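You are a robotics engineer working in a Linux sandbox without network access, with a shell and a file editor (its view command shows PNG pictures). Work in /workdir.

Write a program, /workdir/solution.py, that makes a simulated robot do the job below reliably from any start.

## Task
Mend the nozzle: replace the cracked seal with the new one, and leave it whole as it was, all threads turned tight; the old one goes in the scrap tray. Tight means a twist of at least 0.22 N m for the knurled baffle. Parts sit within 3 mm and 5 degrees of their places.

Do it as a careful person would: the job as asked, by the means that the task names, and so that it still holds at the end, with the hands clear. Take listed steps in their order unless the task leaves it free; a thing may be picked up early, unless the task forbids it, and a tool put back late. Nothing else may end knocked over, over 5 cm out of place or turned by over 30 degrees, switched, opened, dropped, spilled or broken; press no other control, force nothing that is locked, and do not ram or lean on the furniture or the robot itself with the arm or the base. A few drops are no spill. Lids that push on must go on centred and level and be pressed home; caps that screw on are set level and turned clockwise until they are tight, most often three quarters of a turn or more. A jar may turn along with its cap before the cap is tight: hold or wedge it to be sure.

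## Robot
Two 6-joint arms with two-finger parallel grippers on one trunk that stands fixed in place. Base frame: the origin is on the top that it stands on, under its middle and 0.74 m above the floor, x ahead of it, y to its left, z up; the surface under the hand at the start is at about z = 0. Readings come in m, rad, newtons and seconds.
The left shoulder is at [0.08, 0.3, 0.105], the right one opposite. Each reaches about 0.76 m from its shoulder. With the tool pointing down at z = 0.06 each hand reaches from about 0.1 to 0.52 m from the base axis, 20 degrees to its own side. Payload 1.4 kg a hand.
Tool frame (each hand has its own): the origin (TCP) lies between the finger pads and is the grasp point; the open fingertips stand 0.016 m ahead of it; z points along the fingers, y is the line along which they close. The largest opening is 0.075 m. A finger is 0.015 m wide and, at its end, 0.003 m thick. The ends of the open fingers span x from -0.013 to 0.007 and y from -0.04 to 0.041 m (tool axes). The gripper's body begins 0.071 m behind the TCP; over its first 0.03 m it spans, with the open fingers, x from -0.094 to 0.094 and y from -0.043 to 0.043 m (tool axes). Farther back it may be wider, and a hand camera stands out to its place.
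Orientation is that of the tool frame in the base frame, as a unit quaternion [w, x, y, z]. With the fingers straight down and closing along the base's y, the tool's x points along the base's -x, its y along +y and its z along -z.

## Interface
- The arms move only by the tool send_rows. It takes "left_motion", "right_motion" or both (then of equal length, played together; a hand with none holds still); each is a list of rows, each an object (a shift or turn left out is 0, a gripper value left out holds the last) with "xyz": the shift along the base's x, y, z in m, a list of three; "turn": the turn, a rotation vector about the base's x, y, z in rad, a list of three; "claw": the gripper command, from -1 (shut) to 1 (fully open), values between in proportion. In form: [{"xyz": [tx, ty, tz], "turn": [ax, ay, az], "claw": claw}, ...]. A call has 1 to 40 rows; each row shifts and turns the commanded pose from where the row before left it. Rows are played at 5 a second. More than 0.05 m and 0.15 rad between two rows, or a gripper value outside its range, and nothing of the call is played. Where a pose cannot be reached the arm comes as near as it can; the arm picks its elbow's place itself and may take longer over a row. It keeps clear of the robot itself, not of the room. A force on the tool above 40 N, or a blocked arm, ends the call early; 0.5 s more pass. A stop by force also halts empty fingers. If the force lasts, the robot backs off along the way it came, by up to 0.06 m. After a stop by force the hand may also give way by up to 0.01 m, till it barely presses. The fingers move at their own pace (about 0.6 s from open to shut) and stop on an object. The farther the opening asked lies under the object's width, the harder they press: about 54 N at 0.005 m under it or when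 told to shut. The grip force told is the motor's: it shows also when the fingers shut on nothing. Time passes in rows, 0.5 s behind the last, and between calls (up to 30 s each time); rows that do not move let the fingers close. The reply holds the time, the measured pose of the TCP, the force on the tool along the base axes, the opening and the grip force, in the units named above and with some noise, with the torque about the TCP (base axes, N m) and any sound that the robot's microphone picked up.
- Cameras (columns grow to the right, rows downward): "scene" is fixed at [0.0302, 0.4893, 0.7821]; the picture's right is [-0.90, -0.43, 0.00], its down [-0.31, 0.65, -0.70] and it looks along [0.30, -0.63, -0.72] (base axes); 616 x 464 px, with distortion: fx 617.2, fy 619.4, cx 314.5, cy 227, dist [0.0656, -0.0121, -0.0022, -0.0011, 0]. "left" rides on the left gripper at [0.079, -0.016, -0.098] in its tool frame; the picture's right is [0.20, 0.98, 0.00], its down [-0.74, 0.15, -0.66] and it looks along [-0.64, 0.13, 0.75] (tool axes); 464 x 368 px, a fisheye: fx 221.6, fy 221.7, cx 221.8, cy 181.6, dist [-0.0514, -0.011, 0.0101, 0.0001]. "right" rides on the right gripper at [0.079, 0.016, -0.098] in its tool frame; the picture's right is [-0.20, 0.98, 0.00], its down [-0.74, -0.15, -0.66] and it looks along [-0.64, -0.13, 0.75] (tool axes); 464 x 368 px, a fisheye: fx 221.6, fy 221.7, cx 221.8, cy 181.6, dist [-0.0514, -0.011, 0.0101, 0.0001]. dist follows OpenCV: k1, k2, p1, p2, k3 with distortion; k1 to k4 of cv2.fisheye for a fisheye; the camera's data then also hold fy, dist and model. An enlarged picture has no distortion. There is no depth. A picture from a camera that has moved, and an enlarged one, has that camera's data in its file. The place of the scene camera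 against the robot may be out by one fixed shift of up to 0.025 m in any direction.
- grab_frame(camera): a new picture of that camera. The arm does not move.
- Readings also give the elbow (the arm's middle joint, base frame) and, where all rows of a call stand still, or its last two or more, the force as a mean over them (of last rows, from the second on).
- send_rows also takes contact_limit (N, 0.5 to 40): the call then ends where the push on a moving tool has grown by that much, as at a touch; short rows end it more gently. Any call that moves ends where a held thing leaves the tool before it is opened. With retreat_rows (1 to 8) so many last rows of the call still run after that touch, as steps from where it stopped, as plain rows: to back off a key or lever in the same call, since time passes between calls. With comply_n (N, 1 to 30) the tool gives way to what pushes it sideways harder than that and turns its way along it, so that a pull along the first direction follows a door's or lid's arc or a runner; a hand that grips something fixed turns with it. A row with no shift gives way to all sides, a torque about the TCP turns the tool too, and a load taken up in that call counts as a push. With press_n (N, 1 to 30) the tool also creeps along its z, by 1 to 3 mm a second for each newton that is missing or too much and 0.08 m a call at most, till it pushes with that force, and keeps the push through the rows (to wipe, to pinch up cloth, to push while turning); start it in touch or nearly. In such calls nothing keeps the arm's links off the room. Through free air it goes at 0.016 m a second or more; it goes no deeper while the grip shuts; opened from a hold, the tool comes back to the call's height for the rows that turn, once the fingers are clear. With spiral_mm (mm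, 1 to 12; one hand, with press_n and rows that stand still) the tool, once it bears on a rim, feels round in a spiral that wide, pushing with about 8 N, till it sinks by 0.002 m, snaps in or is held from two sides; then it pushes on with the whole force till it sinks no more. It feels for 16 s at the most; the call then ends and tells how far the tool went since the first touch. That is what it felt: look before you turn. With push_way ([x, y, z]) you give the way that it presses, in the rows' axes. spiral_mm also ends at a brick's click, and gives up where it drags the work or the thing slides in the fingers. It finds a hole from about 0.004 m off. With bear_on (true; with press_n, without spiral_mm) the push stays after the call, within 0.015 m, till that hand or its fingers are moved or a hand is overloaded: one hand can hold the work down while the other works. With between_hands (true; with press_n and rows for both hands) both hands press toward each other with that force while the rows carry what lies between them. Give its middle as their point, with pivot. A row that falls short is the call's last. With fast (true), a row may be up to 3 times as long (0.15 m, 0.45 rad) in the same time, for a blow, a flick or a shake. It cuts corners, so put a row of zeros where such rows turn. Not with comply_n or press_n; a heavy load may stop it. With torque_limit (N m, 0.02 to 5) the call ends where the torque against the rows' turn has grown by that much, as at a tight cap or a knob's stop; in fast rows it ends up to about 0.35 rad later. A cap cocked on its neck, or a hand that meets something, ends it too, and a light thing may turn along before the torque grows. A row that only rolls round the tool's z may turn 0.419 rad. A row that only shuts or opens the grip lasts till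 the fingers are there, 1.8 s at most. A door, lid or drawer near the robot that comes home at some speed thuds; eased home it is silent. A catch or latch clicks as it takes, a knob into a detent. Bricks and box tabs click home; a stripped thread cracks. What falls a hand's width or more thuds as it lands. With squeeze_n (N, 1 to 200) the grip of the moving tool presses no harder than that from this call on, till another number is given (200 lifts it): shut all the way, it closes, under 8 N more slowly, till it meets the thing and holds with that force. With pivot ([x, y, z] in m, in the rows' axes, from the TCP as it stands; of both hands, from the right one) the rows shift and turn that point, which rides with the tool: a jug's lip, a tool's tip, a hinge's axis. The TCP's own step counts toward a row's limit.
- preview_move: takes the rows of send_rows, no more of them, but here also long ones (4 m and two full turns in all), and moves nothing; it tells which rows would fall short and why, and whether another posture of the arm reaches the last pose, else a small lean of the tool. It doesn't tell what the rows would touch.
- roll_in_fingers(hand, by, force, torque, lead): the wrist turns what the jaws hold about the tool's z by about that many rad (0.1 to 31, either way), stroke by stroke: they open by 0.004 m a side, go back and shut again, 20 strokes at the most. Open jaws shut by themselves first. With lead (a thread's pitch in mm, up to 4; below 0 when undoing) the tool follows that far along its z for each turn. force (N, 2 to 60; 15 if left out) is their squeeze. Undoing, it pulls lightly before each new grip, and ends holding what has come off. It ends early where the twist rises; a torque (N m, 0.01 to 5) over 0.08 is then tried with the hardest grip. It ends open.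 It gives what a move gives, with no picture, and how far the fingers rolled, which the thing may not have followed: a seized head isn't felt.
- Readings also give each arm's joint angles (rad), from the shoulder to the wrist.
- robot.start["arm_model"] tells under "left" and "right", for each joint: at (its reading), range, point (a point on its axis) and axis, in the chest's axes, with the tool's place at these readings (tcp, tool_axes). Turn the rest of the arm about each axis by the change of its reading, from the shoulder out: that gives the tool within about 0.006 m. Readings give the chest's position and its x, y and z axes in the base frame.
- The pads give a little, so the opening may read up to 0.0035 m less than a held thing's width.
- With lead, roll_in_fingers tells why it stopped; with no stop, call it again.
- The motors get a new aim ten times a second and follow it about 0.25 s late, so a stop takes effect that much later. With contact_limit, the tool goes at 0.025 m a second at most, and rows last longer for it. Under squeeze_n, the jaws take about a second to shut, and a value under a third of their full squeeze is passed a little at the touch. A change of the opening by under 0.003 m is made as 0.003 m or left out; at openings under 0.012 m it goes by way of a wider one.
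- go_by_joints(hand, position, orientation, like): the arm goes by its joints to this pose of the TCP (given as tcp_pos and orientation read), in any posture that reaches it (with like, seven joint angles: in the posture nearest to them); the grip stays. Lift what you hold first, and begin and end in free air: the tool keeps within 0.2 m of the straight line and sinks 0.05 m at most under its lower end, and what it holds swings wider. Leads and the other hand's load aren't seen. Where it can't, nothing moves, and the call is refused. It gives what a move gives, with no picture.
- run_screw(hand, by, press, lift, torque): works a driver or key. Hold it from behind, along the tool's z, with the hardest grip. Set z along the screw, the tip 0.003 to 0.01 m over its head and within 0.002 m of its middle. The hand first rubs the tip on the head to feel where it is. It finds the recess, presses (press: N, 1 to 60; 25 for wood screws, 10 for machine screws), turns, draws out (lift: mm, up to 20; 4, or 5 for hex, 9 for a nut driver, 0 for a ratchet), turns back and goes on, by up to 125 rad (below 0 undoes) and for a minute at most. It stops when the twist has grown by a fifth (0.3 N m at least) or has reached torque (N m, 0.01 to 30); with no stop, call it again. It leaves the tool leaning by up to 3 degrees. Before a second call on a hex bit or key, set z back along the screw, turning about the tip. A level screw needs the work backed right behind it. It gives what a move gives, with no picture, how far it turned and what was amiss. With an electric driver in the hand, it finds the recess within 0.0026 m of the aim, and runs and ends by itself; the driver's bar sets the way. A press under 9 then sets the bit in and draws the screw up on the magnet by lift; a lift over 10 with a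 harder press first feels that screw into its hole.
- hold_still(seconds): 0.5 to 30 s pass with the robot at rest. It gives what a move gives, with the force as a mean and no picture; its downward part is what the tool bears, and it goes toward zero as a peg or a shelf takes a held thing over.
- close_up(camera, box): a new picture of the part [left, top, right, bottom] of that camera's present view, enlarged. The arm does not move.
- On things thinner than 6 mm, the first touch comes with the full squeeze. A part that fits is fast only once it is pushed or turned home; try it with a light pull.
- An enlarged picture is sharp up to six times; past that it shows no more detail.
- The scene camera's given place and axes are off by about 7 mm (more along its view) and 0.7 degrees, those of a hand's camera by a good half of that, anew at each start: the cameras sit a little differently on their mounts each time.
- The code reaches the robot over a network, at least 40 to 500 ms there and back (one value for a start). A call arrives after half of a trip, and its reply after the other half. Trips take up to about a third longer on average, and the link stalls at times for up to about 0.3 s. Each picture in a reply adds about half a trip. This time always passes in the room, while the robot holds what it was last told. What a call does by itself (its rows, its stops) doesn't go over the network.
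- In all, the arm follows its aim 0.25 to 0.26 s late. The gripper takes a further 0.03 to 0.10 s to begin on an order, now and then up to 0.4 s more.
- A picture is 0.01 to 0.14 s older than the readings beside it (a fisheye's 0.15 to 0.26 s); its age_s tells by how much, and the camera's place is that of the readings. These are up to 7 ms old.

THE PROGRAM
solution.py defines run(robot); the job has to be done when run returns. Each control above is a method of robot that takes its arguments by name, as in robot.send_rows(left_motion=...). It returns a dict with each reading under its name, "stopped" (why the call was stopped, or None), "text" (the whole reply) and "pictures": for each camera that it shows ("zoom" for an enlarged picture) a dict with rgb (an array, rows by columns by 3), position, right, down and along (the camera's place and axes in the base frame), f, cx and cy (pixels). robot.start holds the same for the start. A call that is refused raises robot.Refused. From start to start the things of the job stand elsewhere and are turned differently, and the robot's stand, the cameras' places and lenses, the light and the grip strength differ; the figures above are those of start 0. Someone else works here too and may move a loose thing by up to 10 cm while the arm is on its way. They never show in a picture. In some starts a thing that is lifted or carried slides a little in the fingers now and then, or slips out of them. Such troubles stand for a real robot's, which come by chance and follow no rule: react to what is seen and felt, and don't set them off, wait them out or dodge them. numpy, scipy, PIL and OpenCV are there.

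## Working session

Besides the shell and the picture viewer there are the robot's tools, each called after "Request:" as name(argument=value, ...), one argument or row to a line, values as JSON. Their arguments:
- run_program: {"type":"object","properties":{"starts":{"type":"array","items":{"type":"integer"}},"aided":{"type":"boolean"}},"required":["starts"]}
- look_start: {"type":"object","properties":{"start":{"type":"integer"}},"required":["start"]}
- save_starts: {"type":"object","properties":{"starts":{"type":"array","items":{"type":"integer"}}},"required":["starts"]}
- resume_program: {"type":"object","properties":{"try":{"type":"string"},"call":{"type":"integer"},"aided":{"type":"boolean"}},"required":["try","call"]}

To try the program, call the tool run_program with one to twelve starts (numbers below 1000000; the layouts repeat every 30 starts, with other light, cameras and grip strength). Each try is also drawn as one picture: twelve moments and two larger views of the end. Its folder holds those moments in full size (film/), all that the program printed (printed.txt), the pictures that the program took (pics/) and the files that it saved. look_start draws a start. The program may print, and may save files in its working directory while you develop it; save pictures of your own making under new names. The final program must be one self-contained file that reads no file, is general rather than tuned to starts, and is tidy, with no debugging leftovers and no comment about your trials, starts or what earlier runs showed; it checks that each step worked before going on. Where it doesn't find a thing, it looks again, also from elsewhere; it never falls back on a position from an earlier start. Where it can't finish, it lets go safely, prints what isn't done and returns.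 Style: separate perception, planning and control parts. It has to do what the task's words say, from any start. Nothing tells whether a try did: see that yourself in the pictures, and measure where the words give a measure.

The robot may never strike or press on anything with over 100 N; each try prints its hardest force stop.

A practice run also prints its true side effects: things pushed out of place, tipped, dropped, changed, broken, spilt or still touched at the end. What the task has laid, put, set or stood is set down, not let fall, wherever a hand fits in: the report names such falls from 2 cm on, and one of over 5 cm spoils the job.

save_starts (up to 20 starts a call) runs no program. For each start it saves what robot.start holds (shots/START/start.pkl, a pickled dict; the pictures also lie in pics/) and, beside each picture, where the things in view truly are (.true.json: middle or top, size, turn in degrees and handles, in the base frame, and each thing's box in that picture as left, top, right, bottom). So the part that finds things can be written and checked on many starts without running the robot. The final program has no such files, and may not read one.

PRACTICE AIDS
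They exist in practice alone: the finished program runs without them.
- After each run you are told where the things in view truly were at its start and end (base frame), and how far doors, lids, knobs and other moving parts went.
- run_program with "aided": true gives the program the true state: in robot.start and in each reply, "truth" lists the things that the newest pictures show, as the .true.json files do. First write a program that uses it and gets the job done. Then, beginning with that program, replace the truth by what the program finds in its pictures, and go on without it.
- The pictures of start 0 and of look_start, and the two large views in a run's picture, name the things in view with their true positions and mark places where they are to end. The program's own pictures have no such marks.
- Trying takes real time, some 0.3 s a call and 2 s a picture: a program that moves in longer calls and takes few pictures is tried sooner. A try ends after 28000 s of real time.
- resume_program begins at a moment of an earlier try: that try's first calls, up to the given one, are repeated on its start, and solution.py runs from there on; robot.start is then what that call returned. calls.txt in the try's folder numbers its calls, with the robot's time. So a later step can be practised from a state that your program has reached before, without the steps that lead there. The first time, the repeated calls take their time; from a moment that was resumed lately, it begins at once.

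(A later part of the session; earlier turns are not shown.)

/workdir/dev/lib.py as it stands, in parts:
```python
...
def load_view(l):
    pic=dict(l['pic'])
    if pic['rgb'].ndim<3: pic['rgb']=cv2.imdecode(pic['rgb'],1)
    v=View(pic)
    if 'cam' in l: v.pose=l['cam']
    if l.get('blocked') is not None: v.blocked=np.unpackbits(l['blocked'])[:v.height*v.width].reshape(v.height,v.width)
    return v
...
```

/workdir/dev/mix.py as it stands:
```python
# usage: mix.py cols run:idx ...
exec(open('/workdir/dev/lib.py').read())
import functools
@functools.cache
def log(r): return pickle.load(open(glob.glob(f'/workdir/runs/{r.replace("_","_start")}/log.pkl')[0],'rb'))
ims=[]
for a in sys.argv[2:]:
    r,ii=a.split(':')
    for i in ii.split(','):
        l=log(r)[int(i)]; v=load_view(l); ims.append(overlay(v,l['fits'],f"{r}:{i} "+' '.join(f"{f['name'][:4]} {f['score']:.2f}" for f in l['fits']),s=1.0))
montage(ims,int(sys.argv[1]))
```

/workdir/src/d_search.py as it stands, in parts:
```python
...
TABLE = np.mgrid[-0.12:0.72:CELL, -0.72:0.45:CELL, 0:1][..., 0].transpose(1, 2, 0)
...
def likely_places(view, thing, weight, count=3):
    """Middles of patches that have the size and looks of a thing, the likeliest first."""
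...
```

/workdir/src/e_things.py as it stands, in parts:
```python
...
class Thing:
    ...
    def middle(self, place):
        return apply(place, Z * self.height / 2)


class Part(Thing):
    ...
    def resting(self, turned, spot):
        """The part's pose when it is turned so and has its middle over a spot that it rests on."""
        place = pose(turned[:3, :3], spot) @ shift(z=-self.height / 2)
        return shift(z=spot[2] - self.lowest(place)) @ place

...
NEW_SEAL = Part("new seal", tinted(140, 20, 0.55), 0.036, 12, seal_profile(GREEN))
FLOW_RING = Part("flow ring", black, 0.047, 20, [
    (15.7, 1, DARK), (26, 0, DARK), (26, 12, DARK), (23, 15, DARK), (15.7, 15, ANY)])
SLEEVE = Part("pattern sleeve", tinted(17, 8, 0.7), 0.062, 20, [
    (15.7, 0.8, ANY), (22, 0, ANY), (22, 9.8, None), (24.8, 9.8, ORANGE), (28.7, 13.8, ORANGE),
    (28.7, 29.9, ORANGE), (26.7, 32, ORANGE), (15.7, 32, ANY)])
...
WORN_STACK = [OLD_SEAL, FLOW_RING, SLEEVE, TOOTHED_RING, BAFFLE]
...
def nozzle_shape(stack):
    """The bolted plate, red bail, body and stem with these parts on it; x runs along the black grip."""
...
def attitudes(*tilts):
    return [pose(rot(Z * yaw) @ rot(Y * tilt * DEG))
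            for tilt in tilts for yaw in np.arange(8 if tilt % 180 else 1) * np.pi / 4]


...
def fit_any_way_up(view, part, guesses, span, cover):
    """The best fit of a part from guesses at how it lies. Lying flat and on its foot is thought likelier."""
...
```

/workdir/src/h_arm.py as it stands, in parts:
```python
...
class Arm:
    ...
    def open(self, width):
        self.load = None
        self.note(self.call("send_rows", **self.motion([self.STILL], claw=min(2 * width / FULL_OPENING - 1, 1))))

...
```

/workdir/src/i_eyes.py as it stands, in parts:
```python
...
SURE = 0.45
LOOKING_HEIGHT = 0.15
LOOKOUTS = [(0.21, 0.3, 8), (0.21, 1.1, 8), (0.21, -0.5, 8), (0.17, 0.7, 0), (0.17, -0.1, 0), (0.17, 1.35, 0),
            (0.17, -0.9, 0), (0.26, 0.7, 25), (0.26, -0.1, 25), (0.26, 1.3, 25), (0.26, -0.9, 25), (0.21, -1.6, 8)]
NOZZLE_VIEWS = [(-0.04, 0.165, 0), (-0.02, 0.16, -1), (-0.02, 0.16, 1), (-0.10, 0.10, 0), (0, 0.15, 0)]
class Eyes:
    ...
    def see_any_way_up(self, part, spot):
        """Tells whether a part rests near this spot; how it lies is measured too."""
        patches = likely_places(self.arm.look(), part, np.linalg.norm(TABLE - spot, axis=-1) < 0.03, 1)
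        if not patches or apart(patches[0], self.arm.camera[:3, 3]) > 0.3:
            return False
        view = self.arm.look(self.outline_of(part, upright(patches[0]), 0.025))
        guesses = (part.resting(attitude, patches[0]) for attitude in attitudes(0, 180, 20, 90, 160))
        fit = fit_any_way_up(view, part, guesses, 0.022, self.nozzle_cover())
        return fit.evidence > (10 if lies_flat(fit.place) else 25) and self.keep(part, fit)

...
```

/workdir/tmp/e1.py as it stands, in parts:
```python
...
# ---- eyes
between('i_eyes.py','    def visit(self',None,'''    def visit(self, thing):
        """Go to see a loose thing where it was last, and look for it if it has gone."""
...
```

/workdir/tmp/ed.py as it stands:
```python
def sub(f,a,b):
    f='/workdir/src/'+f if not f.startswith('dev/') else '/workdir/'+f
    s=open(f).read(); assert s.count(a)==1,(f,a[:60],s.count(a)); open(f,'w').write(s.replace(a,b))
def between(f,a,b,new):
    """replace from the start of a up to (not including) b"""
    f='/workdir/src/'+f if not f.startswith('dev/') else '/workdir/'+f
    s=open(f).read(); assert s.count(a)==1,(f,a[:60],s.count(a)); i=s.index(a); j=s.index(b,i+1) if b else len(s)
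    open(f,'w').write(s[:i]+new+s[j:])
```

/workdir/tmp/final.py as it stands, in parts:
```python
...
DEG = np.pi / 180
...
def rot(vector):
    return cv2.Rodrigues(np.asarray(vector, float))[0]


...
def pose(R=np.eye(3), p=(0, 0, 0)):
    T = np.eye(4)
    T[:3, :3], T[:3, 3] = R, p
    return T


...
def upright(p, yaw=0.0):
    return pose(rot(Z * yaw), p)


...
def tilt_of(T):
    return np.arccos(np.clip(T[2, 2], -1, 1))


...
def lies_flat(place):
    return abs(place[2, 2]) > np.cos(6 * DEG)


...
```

Request:
run_program(
  starts=[126,127,128,129,130,131,132,133,135,136,137,138],
  aided=true,
)

```text
start 126: the program ran to its end; ended at 718 s after 372 calls; force stops 0; side effects: none; picture: runs/038_start126/film.png
truly, at the start (base frame, m): new seal middle [0.163, 0.038, 0.006], turned 131.0 degrees; flow ring middle [0.28, -0.065, 0.054], turned -90.0 degrees; pattern sleeve middle [0.28, -0.065, 0.078], turned -90.0 degrees; toothed ring middle [0.28, -0.065, 0.1], turned -90.0 degrees; knurled baffle middle [0.28, -0.065, 0.114], turned -90.0 degrees; cracked seal middle [0.28, -0.065, 0.042], turned -90.0 degrees; scrap tray top [0.285, -0.305, 0.004], turned -90.0 degrees; scrap tray middle [0.285, -0.305, 0.015], turned -90.0 degrees; leaflet middle [0.519, -0.031, 0.133], turned -86.0 degrees
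truly, at the end (base frame, m): new seal middle [0.163, 0.038, 0.006], turned 131.0 degrees; flow ring middle [0.28, -0.065, 0.055], turned -90.0 degrees; pattern sleeve middle [0.122, -0.359, 0.016], turned 160.0 degrees; toothed ring middle [0.159, -0.084, 0.006], turned -76.0 degrees; knurled baffle middle [0.258, 0.071, 0.008], turned 2.0 degrees; cracked seal middle [0.28, -0.065, 0.042], turned -90.0 degrees; scrap tray top [0.285, -0.305, 0.004], turned -90.0 degrees; scrap tray middle [0.285, -0.305, 0.015], turned -90.0 degrees; leaflet middle [0.519, -0.031, 0.133], turned -86.0 degrees; gauge rest middle [0.325, 0.8, 0.01], turned -90.0 degrees
Trying to take off the knurled baffle: the knurled baffle is not between the fingers.
Trying to take off the toothed ring: the fingers did not get hold of the toothed ring.
Trying to take off the pattern sleeve: the pattern sleeve is not between the fingers.
Trying to take off the pattern sleeve: the pattern sleeve was not found.
Trying to take off the pattern sleeve: the pattern sleeve was not found.
Trying to take off the pattern sleeve: the pattern sleeve was not found.
Trying to take off the pattern sleeve: the pattern sleeve was not found.
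Trying to take off the pattern sleeve: the pattern sleeve was not found.
Trying to take off the pattern sleeve: the pattern sleeve was not found.
Trying to take off the pattern sleeve: the pattern sleeve was not found.
Stopped: no way was found to take off the pattern sleeve. Not done: take off the pattern sleeve; take off the flow ring; put the cracked seal in the scrap tray; put on the new seal; put on the flow ring; put on the pattern sleeve; put on the toothed ring; put on the knurled baffle; turn the baffle tight; see that the cracked seal is still in the tray.
calls 372 pics 116 sim 718 cpu 143

start 127: the program ran to its end; ended at 872 s after 428 calls; force stops 0; side effects: none; picture: runs/038_start127/film.png
truly, at the start (base frame, m): new seal middle [0.33, 0.017, 0.006], turned -49.0 degrees; flow ring middle [0.28, -0.115, 0.054], turned -90.0 degrees; pattern sleeve middle [0.28, -0.115, 0.078], turned -90.0 degrees; toothed ring middle [0.28, -0.115, 0.1], turned -90.0 degrees; knurled baffle middle [0.28, -0.115, 0.114], turned -90.0 degrees; cracked seal middle [0.28, -0.115, 0.042], turned -90.0 degrees; scrap tray top [0.285, -0.355, 0.004], turned -90.0 degrees; leaflet middle [0.518, -0.204, 0.133], turned -83.0 degrees; scrap tray middle [0.285, -0.355, 0.015], turned -90.0 degrees
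truly, at the end (base frame, m): new seal middle [0.279, -0.115, 0.041], turned 63.0 degrees; flow ring middle [0.28, -0.115, 0.054], turned -49.0 degrees; pattern sleeve middle [0.28, -0.116, 0.078], turned -92.0 degrees; toothed ring middle [0.28, -0.116, 0.1], turned -94.0 degrees; knurled baffle middle [0.28, -0.115, 0.114], turned 52.0 degrees; cracked seal middle [0.284, -0.356, 0.01], turned -131.0 degrees; scrap tray top [0.285, -0.355, 0.004], turned -90.0 degrees; scrap tray middle [0.285, -0.355, 0.015], turned -90.0 degrees; leaflet middle [0.518, -0.204, 0.133], turned -83.0 degrees; gauge rest middle [0.325, 0.75, 0.01], turned -90.0 degrees
Trying to put on the new seal: the new seal is not between the fingers.
Trying to put on the flow ring: the flow ring is not between the fingers.
Trying to put on the knurled baffle: the knurled baffle is not between the fingers.
The nozzle is mended.
calls 428 pics 99 sim 872 cpu 103

start 128: the program ran to its end; ended at 1094 s after 579 calls; force stops 0; side effects: nz baffle on the floor; picture: runs/038_start128/film.png
truly, at the start (base frame, m): new seal middle [0.31, -0.124, 0.006], turned -119.0 degrees; flow ring middle [0.23, -0.065, 0.054], turned -90.0 degrees; pattern sleeve middle [0.23, -0.065, 0.078], turned -90.0 degrees; toothed ring middle [0.23, -0.065, 0.1], turned -90.0 degrees; knurled baffle middle [0.23, -0.065, 0.114], turned -90.0 degrees; cracked seal middle [0.23, -0.065, 0.042], turned -90.0 degrees; scrap tray top [0.235, -0.305, 0.004], turned -90.0 degrees; scrap tray middle [0.235, -0.305, 0.015], turned -90.0 degrees; leaflet middle [0.514, -0.054, 0.133], turned -108.0 degrees
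truly, at the end (base frame, m): new seal middle [0.23, -0.065, 0.041], turned -143.0 degrees; flow ring middle [0.23, -0.066, 0.054], turned -85.0 degrees; pattern sleeve middle [0.23, -0.066, 0.078], turned 6.0 degrees; toothed ring middle [0.23, -0.066, 0.1], turned -127.0 degrees; cracked seal middle [0.234, -0.313, 0.01], turned -144.0 degrees; scrap tray top [0.234, -0.312, 0.004], turned -90.0 degrees; scrap tray middle [0.234, -0.312, 0.015], turned -90.0 degrees; leaflet middle [0.514, -0.054, 0.133], turned -108.0 degrees
Trying to put on the new seal: the new seal is not between the fingers.
Trying to put on the pattern sleeve: the pattern sleeve is not between the fingers.
Trying to put on the toothed ring: the toothed ring is no longer where it was.
Trying to put on the knurled baffle: the knurled baffle is not between the fingers.
Trying to put on the knurled baffle: the knurled baffle was not found.
Trying to put on the knurled baffle: the knurled baffle was not found.
Trying to put on the knurled baffle: the knurled baffle was not found.
Trying to put on the knurled baffle: the knurled baffle was not found.
Trying to put on the knurled baffle: the knurled baffle was not found.
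Trying to put on the knurled baffle: the knurled baffle was not found.
Trying to put on the knurled baffle: the knurled baffle was not found.
Stopped: no way was found to put on the knurled baffle. Not done: put on the knurled baffle; turn the baffle tight; see that the cracked seal is still in the tray.
calls 579 pics 171 sim 1094 cpu 187

start 129: the program ran to its end; ended at 909 s after 458 calls; force stops 0; side effects: none; picture: runs/038_start129/film.png
truly, at the start (base frame, m): new seal middle [0.115, -0.064, 0.006], turned 129.0 degrees; flow ring middle [0.23, -0.115, 0.054], turned -90.0 degrees; pattern sleeve middle [0.23, -0.115, 0.078], turned -90.0 degrees; toothed ring middle [0.23, -0.115, 0.1], turned -90.0 degrees; knurled baffle middle [0.23, -0.115, 0.114], turned -90.0 degrees; cracked seal middle [0.23, -0.115, 0.042], turned -90.0 degrees; scrap tray top [0.235, -0.355, 0.004], turned -90.0 degrees; scrap tray middle [0.235, -0.355, 0.015], turned -90.0 degrees; leaflet middle [0.514, -0.057, 0.133], turned -106.0 degrees
truly, at the end (base frame, m): new seal middle [0.23, -0.115, 0.041], turned -179.0 degrees; flow ring middle [0.231, -0.116, 0.054], turned -90.0 degrees; pattern sleeve middle [0.229, -0.115, 0.078], turned 157.0 degrees; toothed ring middle [0.229, -0.115, 0.1], turned -89.0 degrees; knurled baffle middle [0.23, -0.115, 0.114], turned -94.0 degrees; cracked seal middle [0.231, -0.361, 0.01], turned -135.0 degrees; scrap tray top [0.234, -0.36, 0.004], turned -90.0 degrees; scrap tray middle [0.234, -0.36, 0.015], turned -90.0 degrees; leaflet middle [0.514, -0.057, 0.133], turned -106.0 degrees
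Trying to take off the pattern sleeve: the pattern sleeve is not between the fingers.
Trying to take off the pattern sleeve: the pattern sleeve is not between the fingers.
Trying to put on the knurled baffle: the knurled baffle is not between the fingers.
The nozzle is mended.
calls 458 pics 103 sim 909 cpu 129

start 130: the program ran to its end; ended at 1250 s after 603 calls; force stops 0; side effects: none; picture: runs/038_start130/film.png
truly, at the start (base frame, m): new seal middle [0.325, 0.156, 0.006], turned -56.0 degrees; flow ring middle [0.28, -0.065, 0.054], turned -90.0 degrees; pattern sleeve middle [0.28, -0.065, 0.078], turned -90.0 degrees; toothed ring middle [0.28, -0.065, 0.1], turned -90.0 degrees; knurled baffle middle [0.28, -0.065, 0.114], turned -90.0 degrees; cracked seal middle [0.28, -0.065, 0.042], turned -90.0 degrees; scrap tray top [0.285, -0.305, 0.004], turned -90.0 degrees; scrap tray middle [0.285, -0.305, 0.015], turned -90.0 degrees; leaflet middle [0.534, -0.071, 0.133], turned -97.0 degrees
truly, at the end (base frame, m): new seal middle [0.28, -0.066, 0.041], turned -13.0 degrees; flow ring middle [0.28, -0.066, 0.054], turned 86.0 degrees; pattern sleeve middle [0.28, -0.066, 0.078], turned -89.0 degrees; toothed ring middle [0.28, -0.065, 0.1], turned 46.0 degrees; knurled baffle middle [0.28, -0.065, 0.114], turned -140.0 degrees; cracked seal middle [0.286, -0.306, 0.01], turned -137.0 degrees; scrap tray top [0.285, -0.305, 0.004], turned -90.0 degrees; scrap tray middle [0.285, -0.305, 0.015], turned -90.0 degrees; leaflet middle [0.534, -0.071, 0.133], turned -97.0 degrees; gauge rest middle [0.325, 0.8, 0.01], turned -90.0 degrees
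Trying to bring the new seal within easy reach: the new seal is not between the fingers.
Trying to take off the toothed ring: the toothed ring is not between the fingers.
Trying to take off the flow ring: the flow ring is not between the fingers.
Trying to put on the flow ring: the flow ring is not between the fingers.
Trying to put on the flow ring: there is no room for the hand with the flow ring.
The nozzle is mended.
calls 603 pics 148 sim 1250 cpu 218

start 131: the program ran to its end; ended at 729 s after 391 calls; force stops 0; side effects: none; picture: runs/038_start131/film.png
truly, at the start (base frame, m): new seal middle [0.147, 0.111, 0.006], turned 16.0 degrees; flow ring middle [0.28, -0.065, 0.054], turned -90.0 degrees; pattern sleeve middle [0.28, -0.065, 0.078], turned -90.0 degrees; toothed ring middle [0.28, -0.065, 0.1], turned -90.0 degrees; knurled baffle middle [0.28, -0.065, 0.114], turned -90.0 degrees; cracked seal middle [0.28, -0.065, 0.042], turned -90.0 degrees; scrap tray top [0.285, -0.305, 0.004], turned -90.0 degrees; scrap tray middle [0.285, -0.305, 0.015], turned -90.0 degrees; leaflet middle [0.585, -0.045, 0.133], turned -90.0 degrees
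truly, at the end (base frame, m): new seal middle [0.28, -0.065, 0.041], turned 63.0 degrees; flow ring middle [0.281, -0.066, 0.054], turned -30.0 degrees; pattern sleeve middle [0.28, -0.066, 0.078], turned -90.0 degrees; toothed ring middle [0.28, -0.066, 0.1], turned -88.0 degrees; knurled baffle middle [0.28, -0.065, 0.114], turned -155.0 degrees; cracked seal middle [0.283, -0.312, 0.01], turned -135.0 degrees; scrap tray top [0.284, -0.312, 0.004], turned -90.0 degrees; scrap tray middle [0.284, -0.312, 0.015], turned -90.0 degrees; gauge rest middle [0.325, 0.8, 0.01], turned -90.0 degrees; leaflet middle [0.585, -0.045, 0.133], turned -90.0 degrees
Trying to put on the flow ring: the flow ring is not between the fingers.
The nozzle is mended.
calls 391 pics 85 sim 729 cpu 98

start 132: the program ran to its end; ended at 1236 s after 691 calls; force stops 0; side effects: none; picture: runs/038_start132/film.png
truly, at the start (base frame, m): new seal middle [0.202, 0.129, 0.006], turned -68.0 degrees; flow ring middle [0.28, -0.065, 0.054], turned -90.0 degrees; pattern sleeve middle [0.28, -0.065, 0.078], turned -90.0 degrees; toothed ring middle [0.28, -0.065, 0.1], turned -90.0 degrees; knurled baffle middle [0.28, -0.065, 0.114], turned -90.0 degrees; cracked seal middle [0.28, -0.065, 0.042], turned -90.0 degrees; scrap tray top [0.285, -0.305, 0.004], turned -90.0 degrees; scrap tray middle [0.285, -0.305, 0.015], turned -90.0 degrees; leaflet middle [0.588, -0.103, 0.133], turned -97.0 degrees
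truly, at the end (base frame, m): new seal middle [0.28, -0.065, 0.042], turned -18.0 degrees; flow ring middle [0.28, -0.064, 0.055], turned -90.0 degrees; pattern sleeve middle [0.167, -0.104, 0.026], turned 101.0 degrees; toothed ring middle [0.408, -0.229, 0.006], turned -106.0 degrees; knurled baffle middle [0.396, -0.098, 0.008], turned -146.0 degrees; cracked seal middle [0.283, -0.311, 0.01], turned -135.0 degrees; scrap tray top [0.285, -0.311, 0.004], turned -90.0 degrees; scrap tray middle [0.285, -0.311, 0.015], turned -90.0 degrees; leaflet middle [0.589, -0.103, 0.133], turned -97.0 degrees; gauge rest middle [0.325, 0.8, 0.01], turned -90.0 degrees
Trying to take off the toothed ring: the toothed ring is not between the fingers.
Trying to put on the new seal: the new seal is not between the fingers.
Trying to put on the pattern sleeve: the pattern sleeve is not between the fingers.
Trying to put on the pattern sleeve: the pattern sleeve was not found.
Trying to put on the pattern sleeve: the pattern sleeve was not found.
Trying to put on the pattern sleeve: the pattern sleeve was not found.
Trying to put on the pattern sleeve: the pattern sleeve was not found.
Trying to put on the pattern sleeve: the pattern sleeve was not found.
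Trying to put on the pattern sleeve: the pattern sleeve was not found.
Trying to put on the pattern sleeve: the pattern sleeve was not found.
Stopped: no way was found to put on the pattern sleeve. Not done: put on the pattern sleeve; put on the toothed ring; put on the knurled baffle; turn the baffle tight; see that the cracked seal is still in the tray.
calls 691 pics 241 sim 1236 cpu 363

start 133: the program ran to its end; ended at 1039 s after 582 calls; force stops 0; side effects: none; picture: runs/038_start133/film.png
truly, at the start (base frame, m): new seal middle [0.231, 0.076, 0.006], turned 169.0 degrees; flow ring middle [0.23, -0.065, 0.054], turned -90.0 degrees; pattern sleeve middle [0.23, -0.065, 0.078], turned -90.0 degrees; toothed ring middle [0.23, -0.065, 0.1], turned -90.0 degrees; knurled baffle middle [0.23, -0.065, 0.114], turned -90.0 degrees; cracked seal middle [0.23, -0.065, 0.042], turned -90.0 degrees; scrap tray top [0.235, -0.305, 0.004], turned -90.0 degrees; scrap tray middle [0.235, -0.305, 0.015], turned -90.0 degrees; leaflet middle [0.528, 0.061, 0.133], turned -102.0 degrees
truly, at the end (base frame, m): new seal middle [0.23, -0.065, 0.041], turned -141.0 degrees; flow ring middle [0.231, -0.065, 0.054], turned -22.0 degrees; pattern sleeve middle [0.231, -0.065, 0.078], turned -100.0 degrees; toothed ring middle [0.231, -0.065, 0.1], turned 139.0 degrees; knurled baffle middle [0.23, -0.065, 0.114], turned 24.0 degrees; cracked seal middle [0.233, -0.313, 0.01], turned -137.0 degrees; scrap tray top [0.234, -0.312, 0.004], turned -90.0 degrees; scrap tray middle [0.234, -0.312, 0.015], turned -90.0 degrees
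Trying to take off the knurled baffle: the knurled baffle is not between the fingers.
Trying to put on the flow ring: the flow ring is not between the fingers.
Trying to put on the toothed ring: the toothed ring is not between the fingers.
Trying to put on the toothed ring: the toothed ring is not between the fingers.
The nozzle is mended.
calls 582 pics 114 sim 1039 cpu 153

start 135: the program ran to its end; ended at 960 s after 470 calls; force stops 0; side effects: none; picture: runs/038_start135/film.png
truly, at the start (base frame, m): new seal middle [0.246, -0.015, 0.006], turned -168.0 degrees; flow ring middle [0.315, -0.131, 0.054], turned -45.0 degrees; pattern sleeve middle [0.315, -0.131, 0.078], turned -45.0 degrees; toothed ring middle [0.315, -0.131, 0.1], turned -45.0 degrees; knurled baffle middle [0.315, -0.131, 0.114], turned -45.0 degrees; cracked seal middle [0.315, -0.131, 0.042], turned -45.0 degrees; scrap tray top [0.488, -0.297, 0.004], turned -45.0 degrees; scrap tray middle [0.488, -0.297, 0.015], turned -45.0 degrees; leaflet middle [0.466, 0.049, 0.133], turned -36.0 degrees
truly, at the end (base frame, m): new seal middle [0.315, -0.131, 0.041], turned 130.0 degrees; flow ring middle [0.314, -0.131, 0.054], turned -44.0 degrees; pattern sleeve middle [0.315, -0.131, 0.078], turned -71.0 degrees; toothed ring middle [0.315, -0.132, 0.1], turned -42.0 degrees; knurled baffle middle [0.315, -0.131, 0.114], turned -35.0 degrees; cracked seal middle [0.488, -0.299, 0.01], turned -46.0 degrees; scrap tray top [0.489, -0.3, 0.004], turned -45.0 degrees; scrap tray middle [0.489, -0.3, 0.015], turned -45.0 degrees; leaflet middle [0.472, 0.054, 0.133], turned -39.0 degrees
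Trying to take off the knurled baffle: the knurled baffle is not between the fingers.
Trying to take off the pattern sleeve: the pattern sleeve is not between the fingers.
Trying to put on the new seal: the new seal is no longer where it was.
The nozzle is mended.
calls 470 pics 101 sim 960 cpu 127

start 136: the program ran to its end; ended at 942 s after 463 calls; force stops 0; side effects: none; picture: runs/038_start136/film.png
truly, at the start (base frame, m): new seal middle [0.194, 0.097, 0.006], turned 165.0 degrees; flow ring middle [0.23, -0.065, 0.054], turned -90.0 degrees; pattern sleeve middle [0.23, -0.065, 0.078], turned -90.0 degrees; toothed ring middle [0.23, -0.065, 0.1], turned -90.0 degrees; knurled baffle middle [0.23, -0.065, 0.114], turned -90.0 degrees; cracked seal middle [0.23, -0.065, 0.042], turned -90.0 degrees; scrap tray top [0.235, -0.305, 0.004], turned -90.0 degrees; scrap tray middle [0.235, -0.305, 0.015], turned -90.0 degrees; leaflet middle [0.512, -0.126, 0.133], turned -104.0 degrees
truly, at the end (base frame, m): new seal middle [0.23, -0.065, 0.041], turned -141.0 degrees; flow ring middle [0.231, -0.065, 0.054], turned -39.0 degrees; pattern sleeve middle [0.229, -0.065, 0.078], turned -90.0 degrees; toothed ring middle [0.229, -0.065, 0.1], turned -33.0 degrees; knurled baffle middle [0.23, -0.065, 0.114], turned 32.0 degrees; cracked seal middle [0.233, -0.311, 0.01], turned -144.0 degrees; scrap tray top [0.234, -0.31, 0.004], turned -90.0 degrees; scrap tray middle [0.234, -0.31, 0.015], turned -90.0 degrees; leaflet middle [0.512, -0.126, 0.133], turned -104.0 degrees; inlet strainer middle [0.185, 0.94, 0.015], turned -90.0 degrees
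Trying to take off the knurled baffle: the knurled baffle is not between the fingers.
Trying to put on the flow ring: the flow ring is not between the fingers.
Trying to put on the toothed ring: the toothed ring is not between the fingers.
Trying to put on the toothed ring: the toothed ring is no longer where it was.
The nozzle is mended.
calls 463 pics 115 sim 941 cpu 174

start 137: the program ran to its end; ended at 930 s after 467 calls; force stops 0; side effects: none; picture: runs/038_start137/film.png
truly, at the start (base frame, m): new seal middle [0.154, 0.039, 0.006], turned -137.0 degrees; flow ring middle [0.315, -0.131, 0.054], turned -45.0 degrees; pattern sleeve middle [0.315, -0.131, 0.078], turned -45.0 degrees; toothed ring middle [0.315, -0.131, 0.1], turned -45.0 degrees; knurled baffle middle [0.315, -0.131, 0.114], turned -45.0 degrees; cracked seal middle [0.315, -0.131, 0.042], turned -45.0 degrees; scrap tray top [0.488, -0.297, 0.004], turned -45.0 degrees; scrap tray middle [0.488, -0.297, 0.015], turned -45.0 degrees; leaflet middle [0.496, 0.034, 0.133], turned -46.0 degrees
truly, at the end (base frame, m): new seal middle [0.314, -0.131, 0.041], turned -104.0 degrees; flow ring middle [0.314, -0.131, 0.054], turned 19.0 degrees; pattern sleeve middle [0.314, -0.13, 0.078], turned 28.0 degrees; toothed ring middle [0.314, -0.131, 0.1], turned -38.0 degrees; knurled baffle middle [0.315, -0.131, 0.114], turned -106.0 degrees; cracked seal middle [0.486, -0.297, 0.01], turned -48.0 degrees; scrap tray top [0.488, -0.297, 0.004], turned -45.0 degrees; scrap tray middle [0.488, -0.297, 0.015], turned -45.0 degrees; leaflet middle [0.496, 0.034, 0.133], turned -46.0 degrees
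Trying to take off the toothed ring: the toothed ring is not between the fingers.
Trying to put on the flow ring: the flow ring is no longer where it was.
Trying to put on the flow ring: the flow ring is not between the fingers.
Trying to put on the pattern sleeve: the pattern sleeve is not between the fingers.
Trying to put on the toothed ring: the toothed ring is not between the fingers.
The nozzle is mended.
calls 467 pics 114 sim 930 cpu 151

start 138: the program ran to its end; ended at 703 s after 384 calls; force stops 0; side effects: none; picture: runs/038_start138/film.png
truly, at the start (base frame, m): new seal middle [0.169, -0.072, 0.006], turned 105.0 degrees; flow ring middle [0.315, -0.131, 0.054], turned -45.0 degrees; pattern sleeve middle [0.315, -0.131, 0.078], turned -45.0 degrees; toothed ring middle [0.315, -0.131, 0.1], turned -45.0 degrees; knurled baffle middle [0.315, -0.131, 0.114], turned -45.0 degrees; cracked seal middle [0.315, -0.131, 0.042], turned -45.0 degrees; scrap tray top [0.488, -0.297, 0.004], turned -45.0 degrees; scrap tray middle [0.488, -0.297, 0.015], turned -45.0 degrees; leaflet middle [0.511, 0.125, 0.133], turned -46.0 degrees
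truly, at the end (base frame, m): new seal middle [0.315, -0.131, 0.042], turned 139.0 degrees; flow ring middle [0.315, -0.13, 0.054], turned -44.0 degrees; pattern sleeve middle [0.314, -0.131, 0.078], turned -44.0 degrees; toothed ring middle [0.314, -0.13, 0.1], turned 18.0 degrees; knurled baffle middle [0.315, -0.131, 0.114], turned 37.0 degrees; cracked seal middle [0.484, -0.296, 0.01], turned -47.0 degrees; scrap tray top [0.488, -0.297, 0.004], turned -45.0 degrees; scrap tray middle [0.488, -0.297, 0.015], turned -45.0 degrees
Trying to put on the toothed ring: the toothed ring is not between the fingers.
The nozzle is mended.
calls 384 pics 83 sim 703 cpu 93
```

```bash
cd /workdir && grep -h ">>>>" runs/038_*/dev.txt | wc -l; awk '/>>>> dropped ..pattern sleeve., .put on/{f=1} f' runs/038_start132/dev.txt | cut -c1-180 | head -24; echo; awk '/>>>> dropped ..pattern sleeve/{f=1} f' runs/038_start126/dev.txt | cut -c1-180 | head -14; python3 - <<'E'
import pickle
L=pickle.load(open('/workdir/runs/038_start135/log.pkl','rb')); p=None
for l in L:
    t=l['truth'].get('leaflet')
    if t and t['centre']!=p: p=t['centre']; print(l['n'],l['call'],l['tag'],p)
E
```

```text
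54
[295  530.6] >>>> dropped ('pattern sleeve', 'put on the pattern sleeve')
[296  536.5] !! slide_on the pattern sleeve is not between the fingers gap 0.0
[296  536.5] == get_clear pattern sleeve
[298  538.8] == put_on pattern sleeve
[301  541.6]    fit #70 nozzle 0.57 [281.2 -63.3   1.3] tilt[ 0.  -0.2] yaw -90 T0 
[301  541.6]    fit #70 pattern sleeve 0.11 [281.5 -63.7  78.5] tilt[ 0.2 -0.2] yaw -90 T0 true[ 167. -104.  -15.] yaw 101.0 tilt 63
[302  541.6]    fit #71 pattern sleeve 0.25 [276.8 -75.7  86.1] tilt[ 0.1 11.6] yaw 90 T12 true[ 167. -104.  -15.] yaw 101.0 tilt 63
[303  541.6] == find pattern sleeve
[307  556.6]    fit #74 pattern sleeve 0.19 [171.4 -99.8  -3.5] tilt[ 0.1 -0. ] yaw 0 T0 true[ 167. -104.  -15.] yaw 101.0 tilt 63
[311  564.3]    fit #76 pattern sleeve 0.29 [175.5 -94.3   7.7] tilt[-13.2 -14.8] yaw -135 T20 true[ 167. -104.  -15.] yaw 101.0 tilt 63
[318  576.4]    fit #79 pattern sleeve 0.22 [ 158.6 -114.5   30.5] tilt[41.8 39.2] yaw -135 T90 true[ 167. -104.  -15.] yaw 101.0 tilt 63
[325  585.6]    fit #82 pattern sleeve 0.28 [ 157.3 -115.4   24.9] tilt[39.7 41.2] yaw 46 T88 true[ 167. -104.  -15.] yaw 101.0 tilt 63
[329  593.1]    fit #84 pattern sleeve 0.26 [179.5 -96.7   5.1] tilt[-14.1  -8. ] yaw -135 T16 true[ 167. -104.  -15.] yaw 101.0 tilt 63
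[339  611.6]    fit #88 pattern sleeve 0.30 [ 155.1 -116.3   31.5] tilt[43.9 36.9] yaw -132 T90 true[ 167. -104.  -15.] yaw 101.0 tilt 63
[349  630.3]    fit #92 pattern sleeve 0.22 [176.3 -90.2  47.7] tilt[ 37.8 -42.4] yaw -47 T97 true[ 167. -104.  -15.] yaw 101.0 tilt 63
[353  638.5]    fit #94 pattern sleeve 0.15 [ 171.8 -112.9   27.8] tilt[-41.9  38.8] yaw -44 T95 true[ 167. -104.  -15.] yaw 101.0 tilt 63
[359  654.5] !! find the pattern sleeve was not found gap 0.0748
[359  654.5] == get_clear pattern sleeve
[361  656.6] == put_on pattern sleeve
[364  663.9]    fit #98 nozzle 0.57 [282.7 -64.7   1.3] tilt[-0.1 -0.1] yaw -90 T0 
[364  663.9]    fit #98 pattern sleeve 0.11 [282.4 -65.   80. ] tilt[-0.2 -0.2] yaw -90 T0 true[ 167. -104.  -15.] yaw 101.0 tilt 63
[365  663.9]    fit #99 pattern sleeve 0.32 [270.8 -72.3  75.3] tilt[13.5 11.6] yaw 45 T18 true[ 167. -104.  -15.] yaw 101.0 tilt 63
[366  663.9] == find pattern sleeve
[370  678.9]    fit #102 pattern sleeve 0.24 [ 157.7 -115.3   31.4] tilt[42.7 38.2] yaw -137 T91 true[ 167. -104.  -15.] yaw 101.0 tilt 63

[152  295.7] >>>> dropped ('pattern sleeve', 'take off the pattern sleeve')
[153  301.9] !! set_down the pattern sleeve is not between the fingers gap 0.0
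[153  301.9] == get_clear pattern sleeve
[155  304.2] == put_aside pattern sleeve
[158  306.9]    fit #33 nozzle 0.56 [278.4 -66.7   0.9] tilt[ 0.1 -0.1] yaw -90 T0 
[158  306.9]    fit #33 pattern sleeve 0.12 [278.3 -67.2  80.2] tilt[-0.1 -0.2] yaw -90 T0 true[ 122. -359.    0.] yaw 160.0 tilt 0
[159  306.9]    fit #34 pattern sleeve 0.42 [292.3 -65.9 154.9] tilt[-36.8  -2.4] yaw -0 T140 true[ 122. -359.    0.] yaw 160.0 tilt 0
[160  306.9] == find pattern sleeve
[184  355.1] !! find the pattern sleeve was not found gap 0.0745
[184  355.1] == get_clear pattern sleeve
[186  357.2] == put_aside pattern sleeve
[189  364.7]    fit #45 nozzle 0.58 [279.3 -67.1   1. ] tilt[-0.1  0.1] yaw -90 T0 
[189  364.7]    fit #45 pattern sleeve 0.10 [278.4 -66.9  81.1] tilt[-0.6 -0.1] yaw -90 T1 true[ 122. -359.    0.] yaw 160.0 tilt 0
[190  364.7]    fit #46 pattern sleeve 0.42 [291.3 -65.5 157.8] tilt[-37.2  -1.6] yaw -0 T139 true[ 122. -359.    0.] yaw 160.0 tilt 0
0 4 lookouts/find_nozzle [0.466, 0.049, 0.133]
67 289 see_load/g [0.472, 0.054, 0.133]
```

```bash
cd /workdir && grep "dq\[\| dq " runs/038_start135/dev.txt | cut -c1-330; awk '/== put_on new seal/{f=1} f' runs/038_start135/dev.txt | cut -c1-200 | head -32; python3 dev/mix.py 3 038_135:63,64,65,66,67,68
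```

```text
[ 34   77.4]    dq [ 0.01  0.32  0.08 -1.04  2.61  3.14] nozzle [ 316.3 -128.9   -0.1] tilt[0. 0.] yaw -46 true[ 315. -131.   47.] yaw -45.0 tilt 0 leaflet [413.8 -22.4  -0.1] tilt[0. 0.] yaw 51 true[466.  49.   0.] yaw -36.0 tilt 0
[259  540.3] == put_on new seal
[259  540.3] == pick_up new seal
[263  554.4]    fit #58 new seal 0.00 [248.5  -9.2  -0.5] tilt[-0.2 -0.5] yaw -0 T1 true[232.  74.   0.] yaw -143.0 tilt 0
[263  554.4] !! pick_up the new seal is no longer where it was gap 0.0633
[263  554.4] == get_clear new seal
[265  558.7] == put_on new seal
[268  564.2]    fit #60 nozzle 0.67 [ 316.4 -129.7   -0.6] tilt[-0.1  0. ] yaw -46 T0 
[268  564.2]    fit #60 new seal 0.07 [ 316.4 -129.8   93.2] tilt[-0.1 -0. ] yaw -46 T0 true[232.  74.   0.] yaw -143.0 tilt 0
[269  564.2]    fit #61 new seal 0.23 [ 311.4 -130.    97. ] tilt[5.9 0.7] yaw 45 T6 true[232.  74.   0.] yaw -143.0 tilt 0
[270  564.2] == find new seal
[274  578.8]    fit #64 new seal 0.82 [236.6  79.3   0.3] tilt[-0.2 -0.5] yaw -0 T1 true[232.  74.   0.] yaw -143.0 tilt 0
[274  578.8] == pick_up new seal
[278  586.2]    fit #65 new seal 0.83 [235.5  78.3   1.7] tilt[ 0.  -0.8] yaw 0 T1 true[232.  74.   0.] yaw -143.0 tilt 0
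[280  588.5]    fit #66 new seal 0.83 [233.9  78.7   1.6] tilt[ 0.2 -0.8] yaw 0 T1 true[232.  74.   0.] yaw -143.0 tilt 0
[282  591.9] short 0.5  p[233.9  76.9  20. ] tilt[-0.4  0.4] yaw 119.7 f[-1.4 -0.1  7.1] tq[ 0.01 -0.17  0.01] gap 63.1 gf 0.0
[287  599.4] grip       p[234.6  79.8  18.6] tilt[-0.5  1.5] yaw 120.1 f[0.4 4.  7.5] tq[-0.15  0.09 -0.01] gap 44.0 gf 14.1
[289  601.6]    fit #67 new seal 0.81 [238.1  86.9  37.3] tilt[-0.7 -2.9] yaw 0 T3 true[235.  82.  33.] yaw -143.0 tilt 2
[289  601.6]    held [ -1.   -0.1 -17.1] tilt[0.6 0.3] yaw -120
[289  601.6] == slide_on new seal
[291  608.5]    fit #68 new seal 0.76 [ 316.2 -127.5  129.7] tilt[-0.3 -0.3] yaw -86 T0 true[ 314. -130.  130.] yaw 132.0 tilt 1
[291  608.5]    held [ -0.7  -0.2 -17.4] tilt[0.  0.5] yaw -120
[291  608.5]    fit #68 nozzle 0.89 [ 315.7 -129.2   -1. ] tilt[0. 0.] yaw -46 T0 
[294  611.8]    fit #69 new seal 0.75 [ 316.5 -129.7  107.7] tilt[0.9 0.2] yaw -86 T1 true[ 315. -131.  107.] yaw 131.0 tilt 1
[294  611.8]    held [ -1.1  -0.1 -17.2] tilt[1.1 0.1] yaw -120
[294  611.8]    fit #69 nozzle 0.85 [ 316.1 -129.8    0.2] tilt[-0.1 -0.1] yaw -46 T0 
[296  615.1] short 0.7  p[ 316.  -129.1  110.7] tilt[1.1 1.1] yaw 33.5 f[4.3 2.7 2.6] tq[0.05 0.1  0.04] gap 44.0 gf 13.4
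[297  618.6] short 2.1  p[ 316.9 -129.5   54.1] tilt[1.2 0.9] yaw 33.2 f[0.3 0.5 3.9] tq[-0.04  0.07  0.01] gap 44.0 gf 12.9
[301  625.2]    fit #70 nozzle 0.79 [ 316.7 -130.1   -0.5] tilt[-0.1  0.1] yaw -46 T0 
[301  625.2]    fit #70 new seal 0.93 [ 316.5 -130.6   37.1] tilt[-0.2 -0.1] yaw -46 T0 true[ 315. -131.   36.] yaw 130.0 tilt 0
[301  625.2] == put_on flow ring
[301  625.2] == pick_up flow ring
[305  631.3]    fit #71 flow ring 0.81 [ 252.  -323.5   -0.4] tilt[-0.   0.8] yaw -0 T1 true[ 253. -324.    0.] yaw -78.0 tilt 0
```

View /workdir/tmp/a.png

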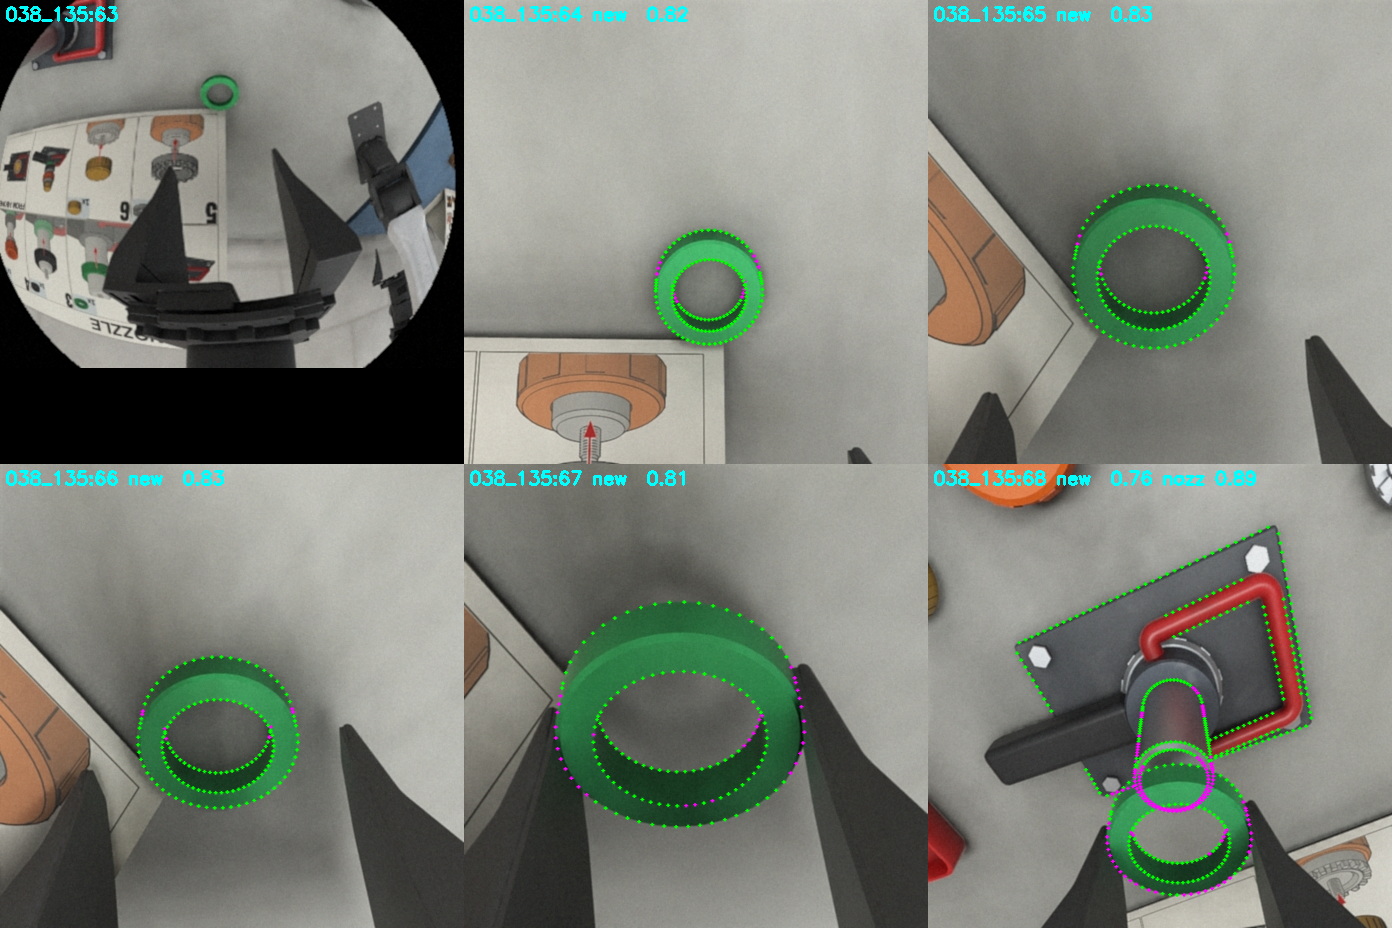

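```bash
cd /workdir && python3 - <<'E'
import sys
sys.path.insert(0,'tmp')
from ed import *
sub('i_eyes.py','attitudes(0, 180, 20, 90, 160))','attitudes(*RESTING_TILTS))')
sub('i_eyes.py','''LOOKING_HEIGHT = 0.15
''','''LOOKING_HEIGHT = 0.15
RESTING_TILTS = (0, 180, 20, 160, 90, 64)  # degrees: flat, propped on something, on a rim, on the sleeve's cone
''')
E
cat > tmp/c64.py <<'E'
exec(open('/workdir/dev/lib.py').read())
L=pickle.load(open('/workdir/runs/038_start132/log.pkl','rb')); ims=[]
noz=upright((0.281,-0.064,0),-90*DEG)
for n in (74,76,79,82,84,88):
    v=load_view(L[n]); w=load_view(L[n-1]); spot=np.array([0.167,-0.1,0])
    p=likely_places(w,SLEEVE,np.linalg.norm(TABLE-spot,axis=-1)<0.03,1)
    g=(SLEEVE.resting(a,p[0]) for a in attitudes(*RESTING_TILTS))
    f=fit_any_way_up(v,SLEEVE,g,0.022,[(nozzle_shape([NEW_SEAL,FLOW_RING]),noz)])
    print(n,p,round(f.score,2),round(f.evidence),SLEEVE.middle(f.place),tilt_of(f.place)/DEG)
E
python3 tmp/c64.py
```

```text
74 [array([ 0.174, -0.096,  0.   ])] 0.19 -92 [ 0.171 -0.1    0.013] 0.1103539134925157
76 [array([ 0.174, -0.096,  0.   ])] 0.29 -70 [ 0.172 -0.098  0.023] 20.28205358306486
79 [array([ 0.177, -0.096,  0.   ])] 0.22 -60 [ 0.167 -0.103  0.03 ] 115.5412155067728
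82 [array([ 0.177, -0.099,  0.   ])] 0.28 -62 [ 0.168 -0.104  0.025] 88.04709372728503
84 [array([ 0.174, -0.099,  0.   ])] 0.23 -75 [ 0.169 -0.106  0.03 ] 89.18364694530807
88 [array([ 0.174, -0.099,  0.   ])] 0.3 -54 [ 0.167 -0.106  0.031] 90.07494861583301
```

```bash
cd /workdir && python3 dev/mix.py 3 038_132:73,74,76,79,82,84
```

```text
(no output)
```

View /workdir/tmp/a.png

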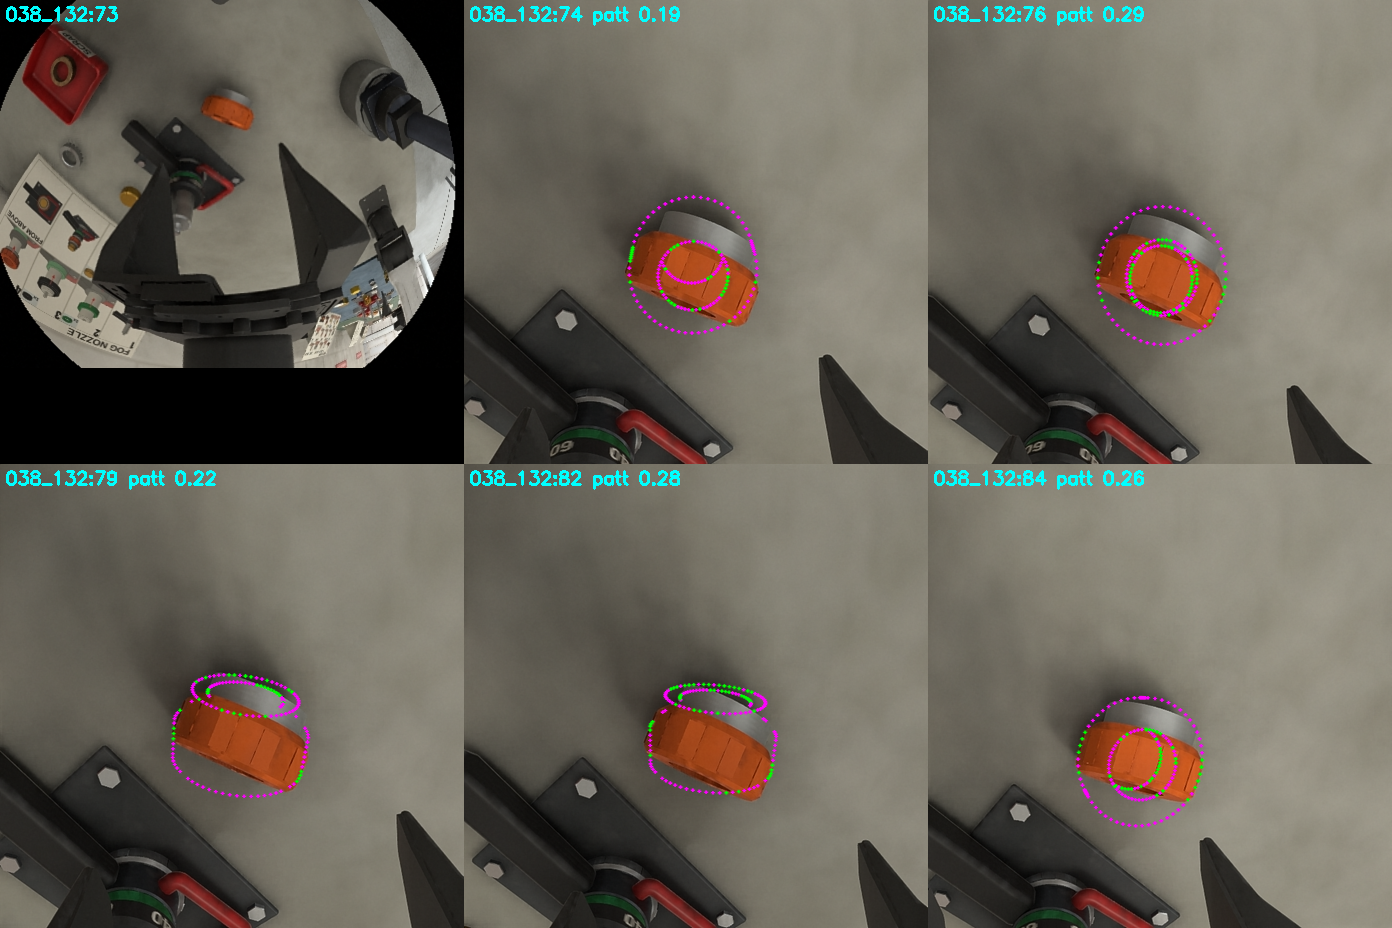

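```bash
cd /workdir && cat > tmp/aw2.py <<'E'
exec(open('/workdir/dev/lib.py').read())
N=int(sys.argv[1])
def attitudes(*tilts):
    return [pose(rot(Z * yaw) @ rot(Y * tilt * DEG)) for tilt in tilts for yaw in np.arange(N if tilt % 180 else 1) * 2*np.pi / N]
parts={p.name:p for p in WORN_STACK+[NEW_SEAL]}; res={}; t0=time.time(); n=0
for d in sorted(glob.glob('/workdir/runs/03[68]_*/log.pkl')):
    L=pickle.load(open(d,'rb')); cnt={}
    for l in L:
        if not l['tag'].startswith('see_any') or not l['fits']: continue
        f=l['fits'][0]; part=parts[f['name']]; t=l['truth'].get(part.name)
        if not t: continue
        c=np.array(t['centre']); w=load_view(L[l['n']-1]); v=load_view(l)
        m=part.middle(f['place']); true=np.hypot(*(m-c)[:2])<0.035
        if true and t['tilt'] in (0,180): continue
        key=(part.name,true,t['tilt']); cnt[key]=cnt.get(key,0)+1
        if cnt[key]>3: continue
        p=likely_places(w,part,np.linalg.norm(TABLE-m*[1,1,0],axis=-1)<0.03,1)
        if not p: continue
        noz=[x for k in L[:l['n']] for x in k['fits'] if x['name']=='nozzle'][-1]['place']
        g=(part.resting(a,p[0]) for a in attitudes(*RESTING_TILTS))
        F=fit_any_way_up(v,part,g,0.022,[(nozzle_shape([]),noz)]); n+=1
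        ok=F.evidence>(10 if lies_flat(F.place) else 25) and F.score>SURE
        print(d[14:26],l['n'],part.name,'true' if true else 'NONE',t['tilt'],'|',f"{f['score']:.2f} ->",f"{F.score:.2f} ev {F.evidence:.0f} tilt {tilt_of(F.place)/DEG:.0f} err {np.linalg.norm(part.middle(F.place)-c)*1000:.0f}",'OK' if ok else '-')
print((time.time()-t0)/n)
E
export OMP_NUM_THREADS=1 OPENBLAS_NUM_THREADS=1; (python3 tmp/aw2.py 16 > tmp/o16 &  python3 tmp/aw2.py 24 > tmp/o24; wait); paste <(cut -c1-100 tmp/o16) <(cut -d'>' -f2 tmp/o24) | sed 's/_start/_/' | column -t -s$'\t'
```

```text
bash: column: command not found
```

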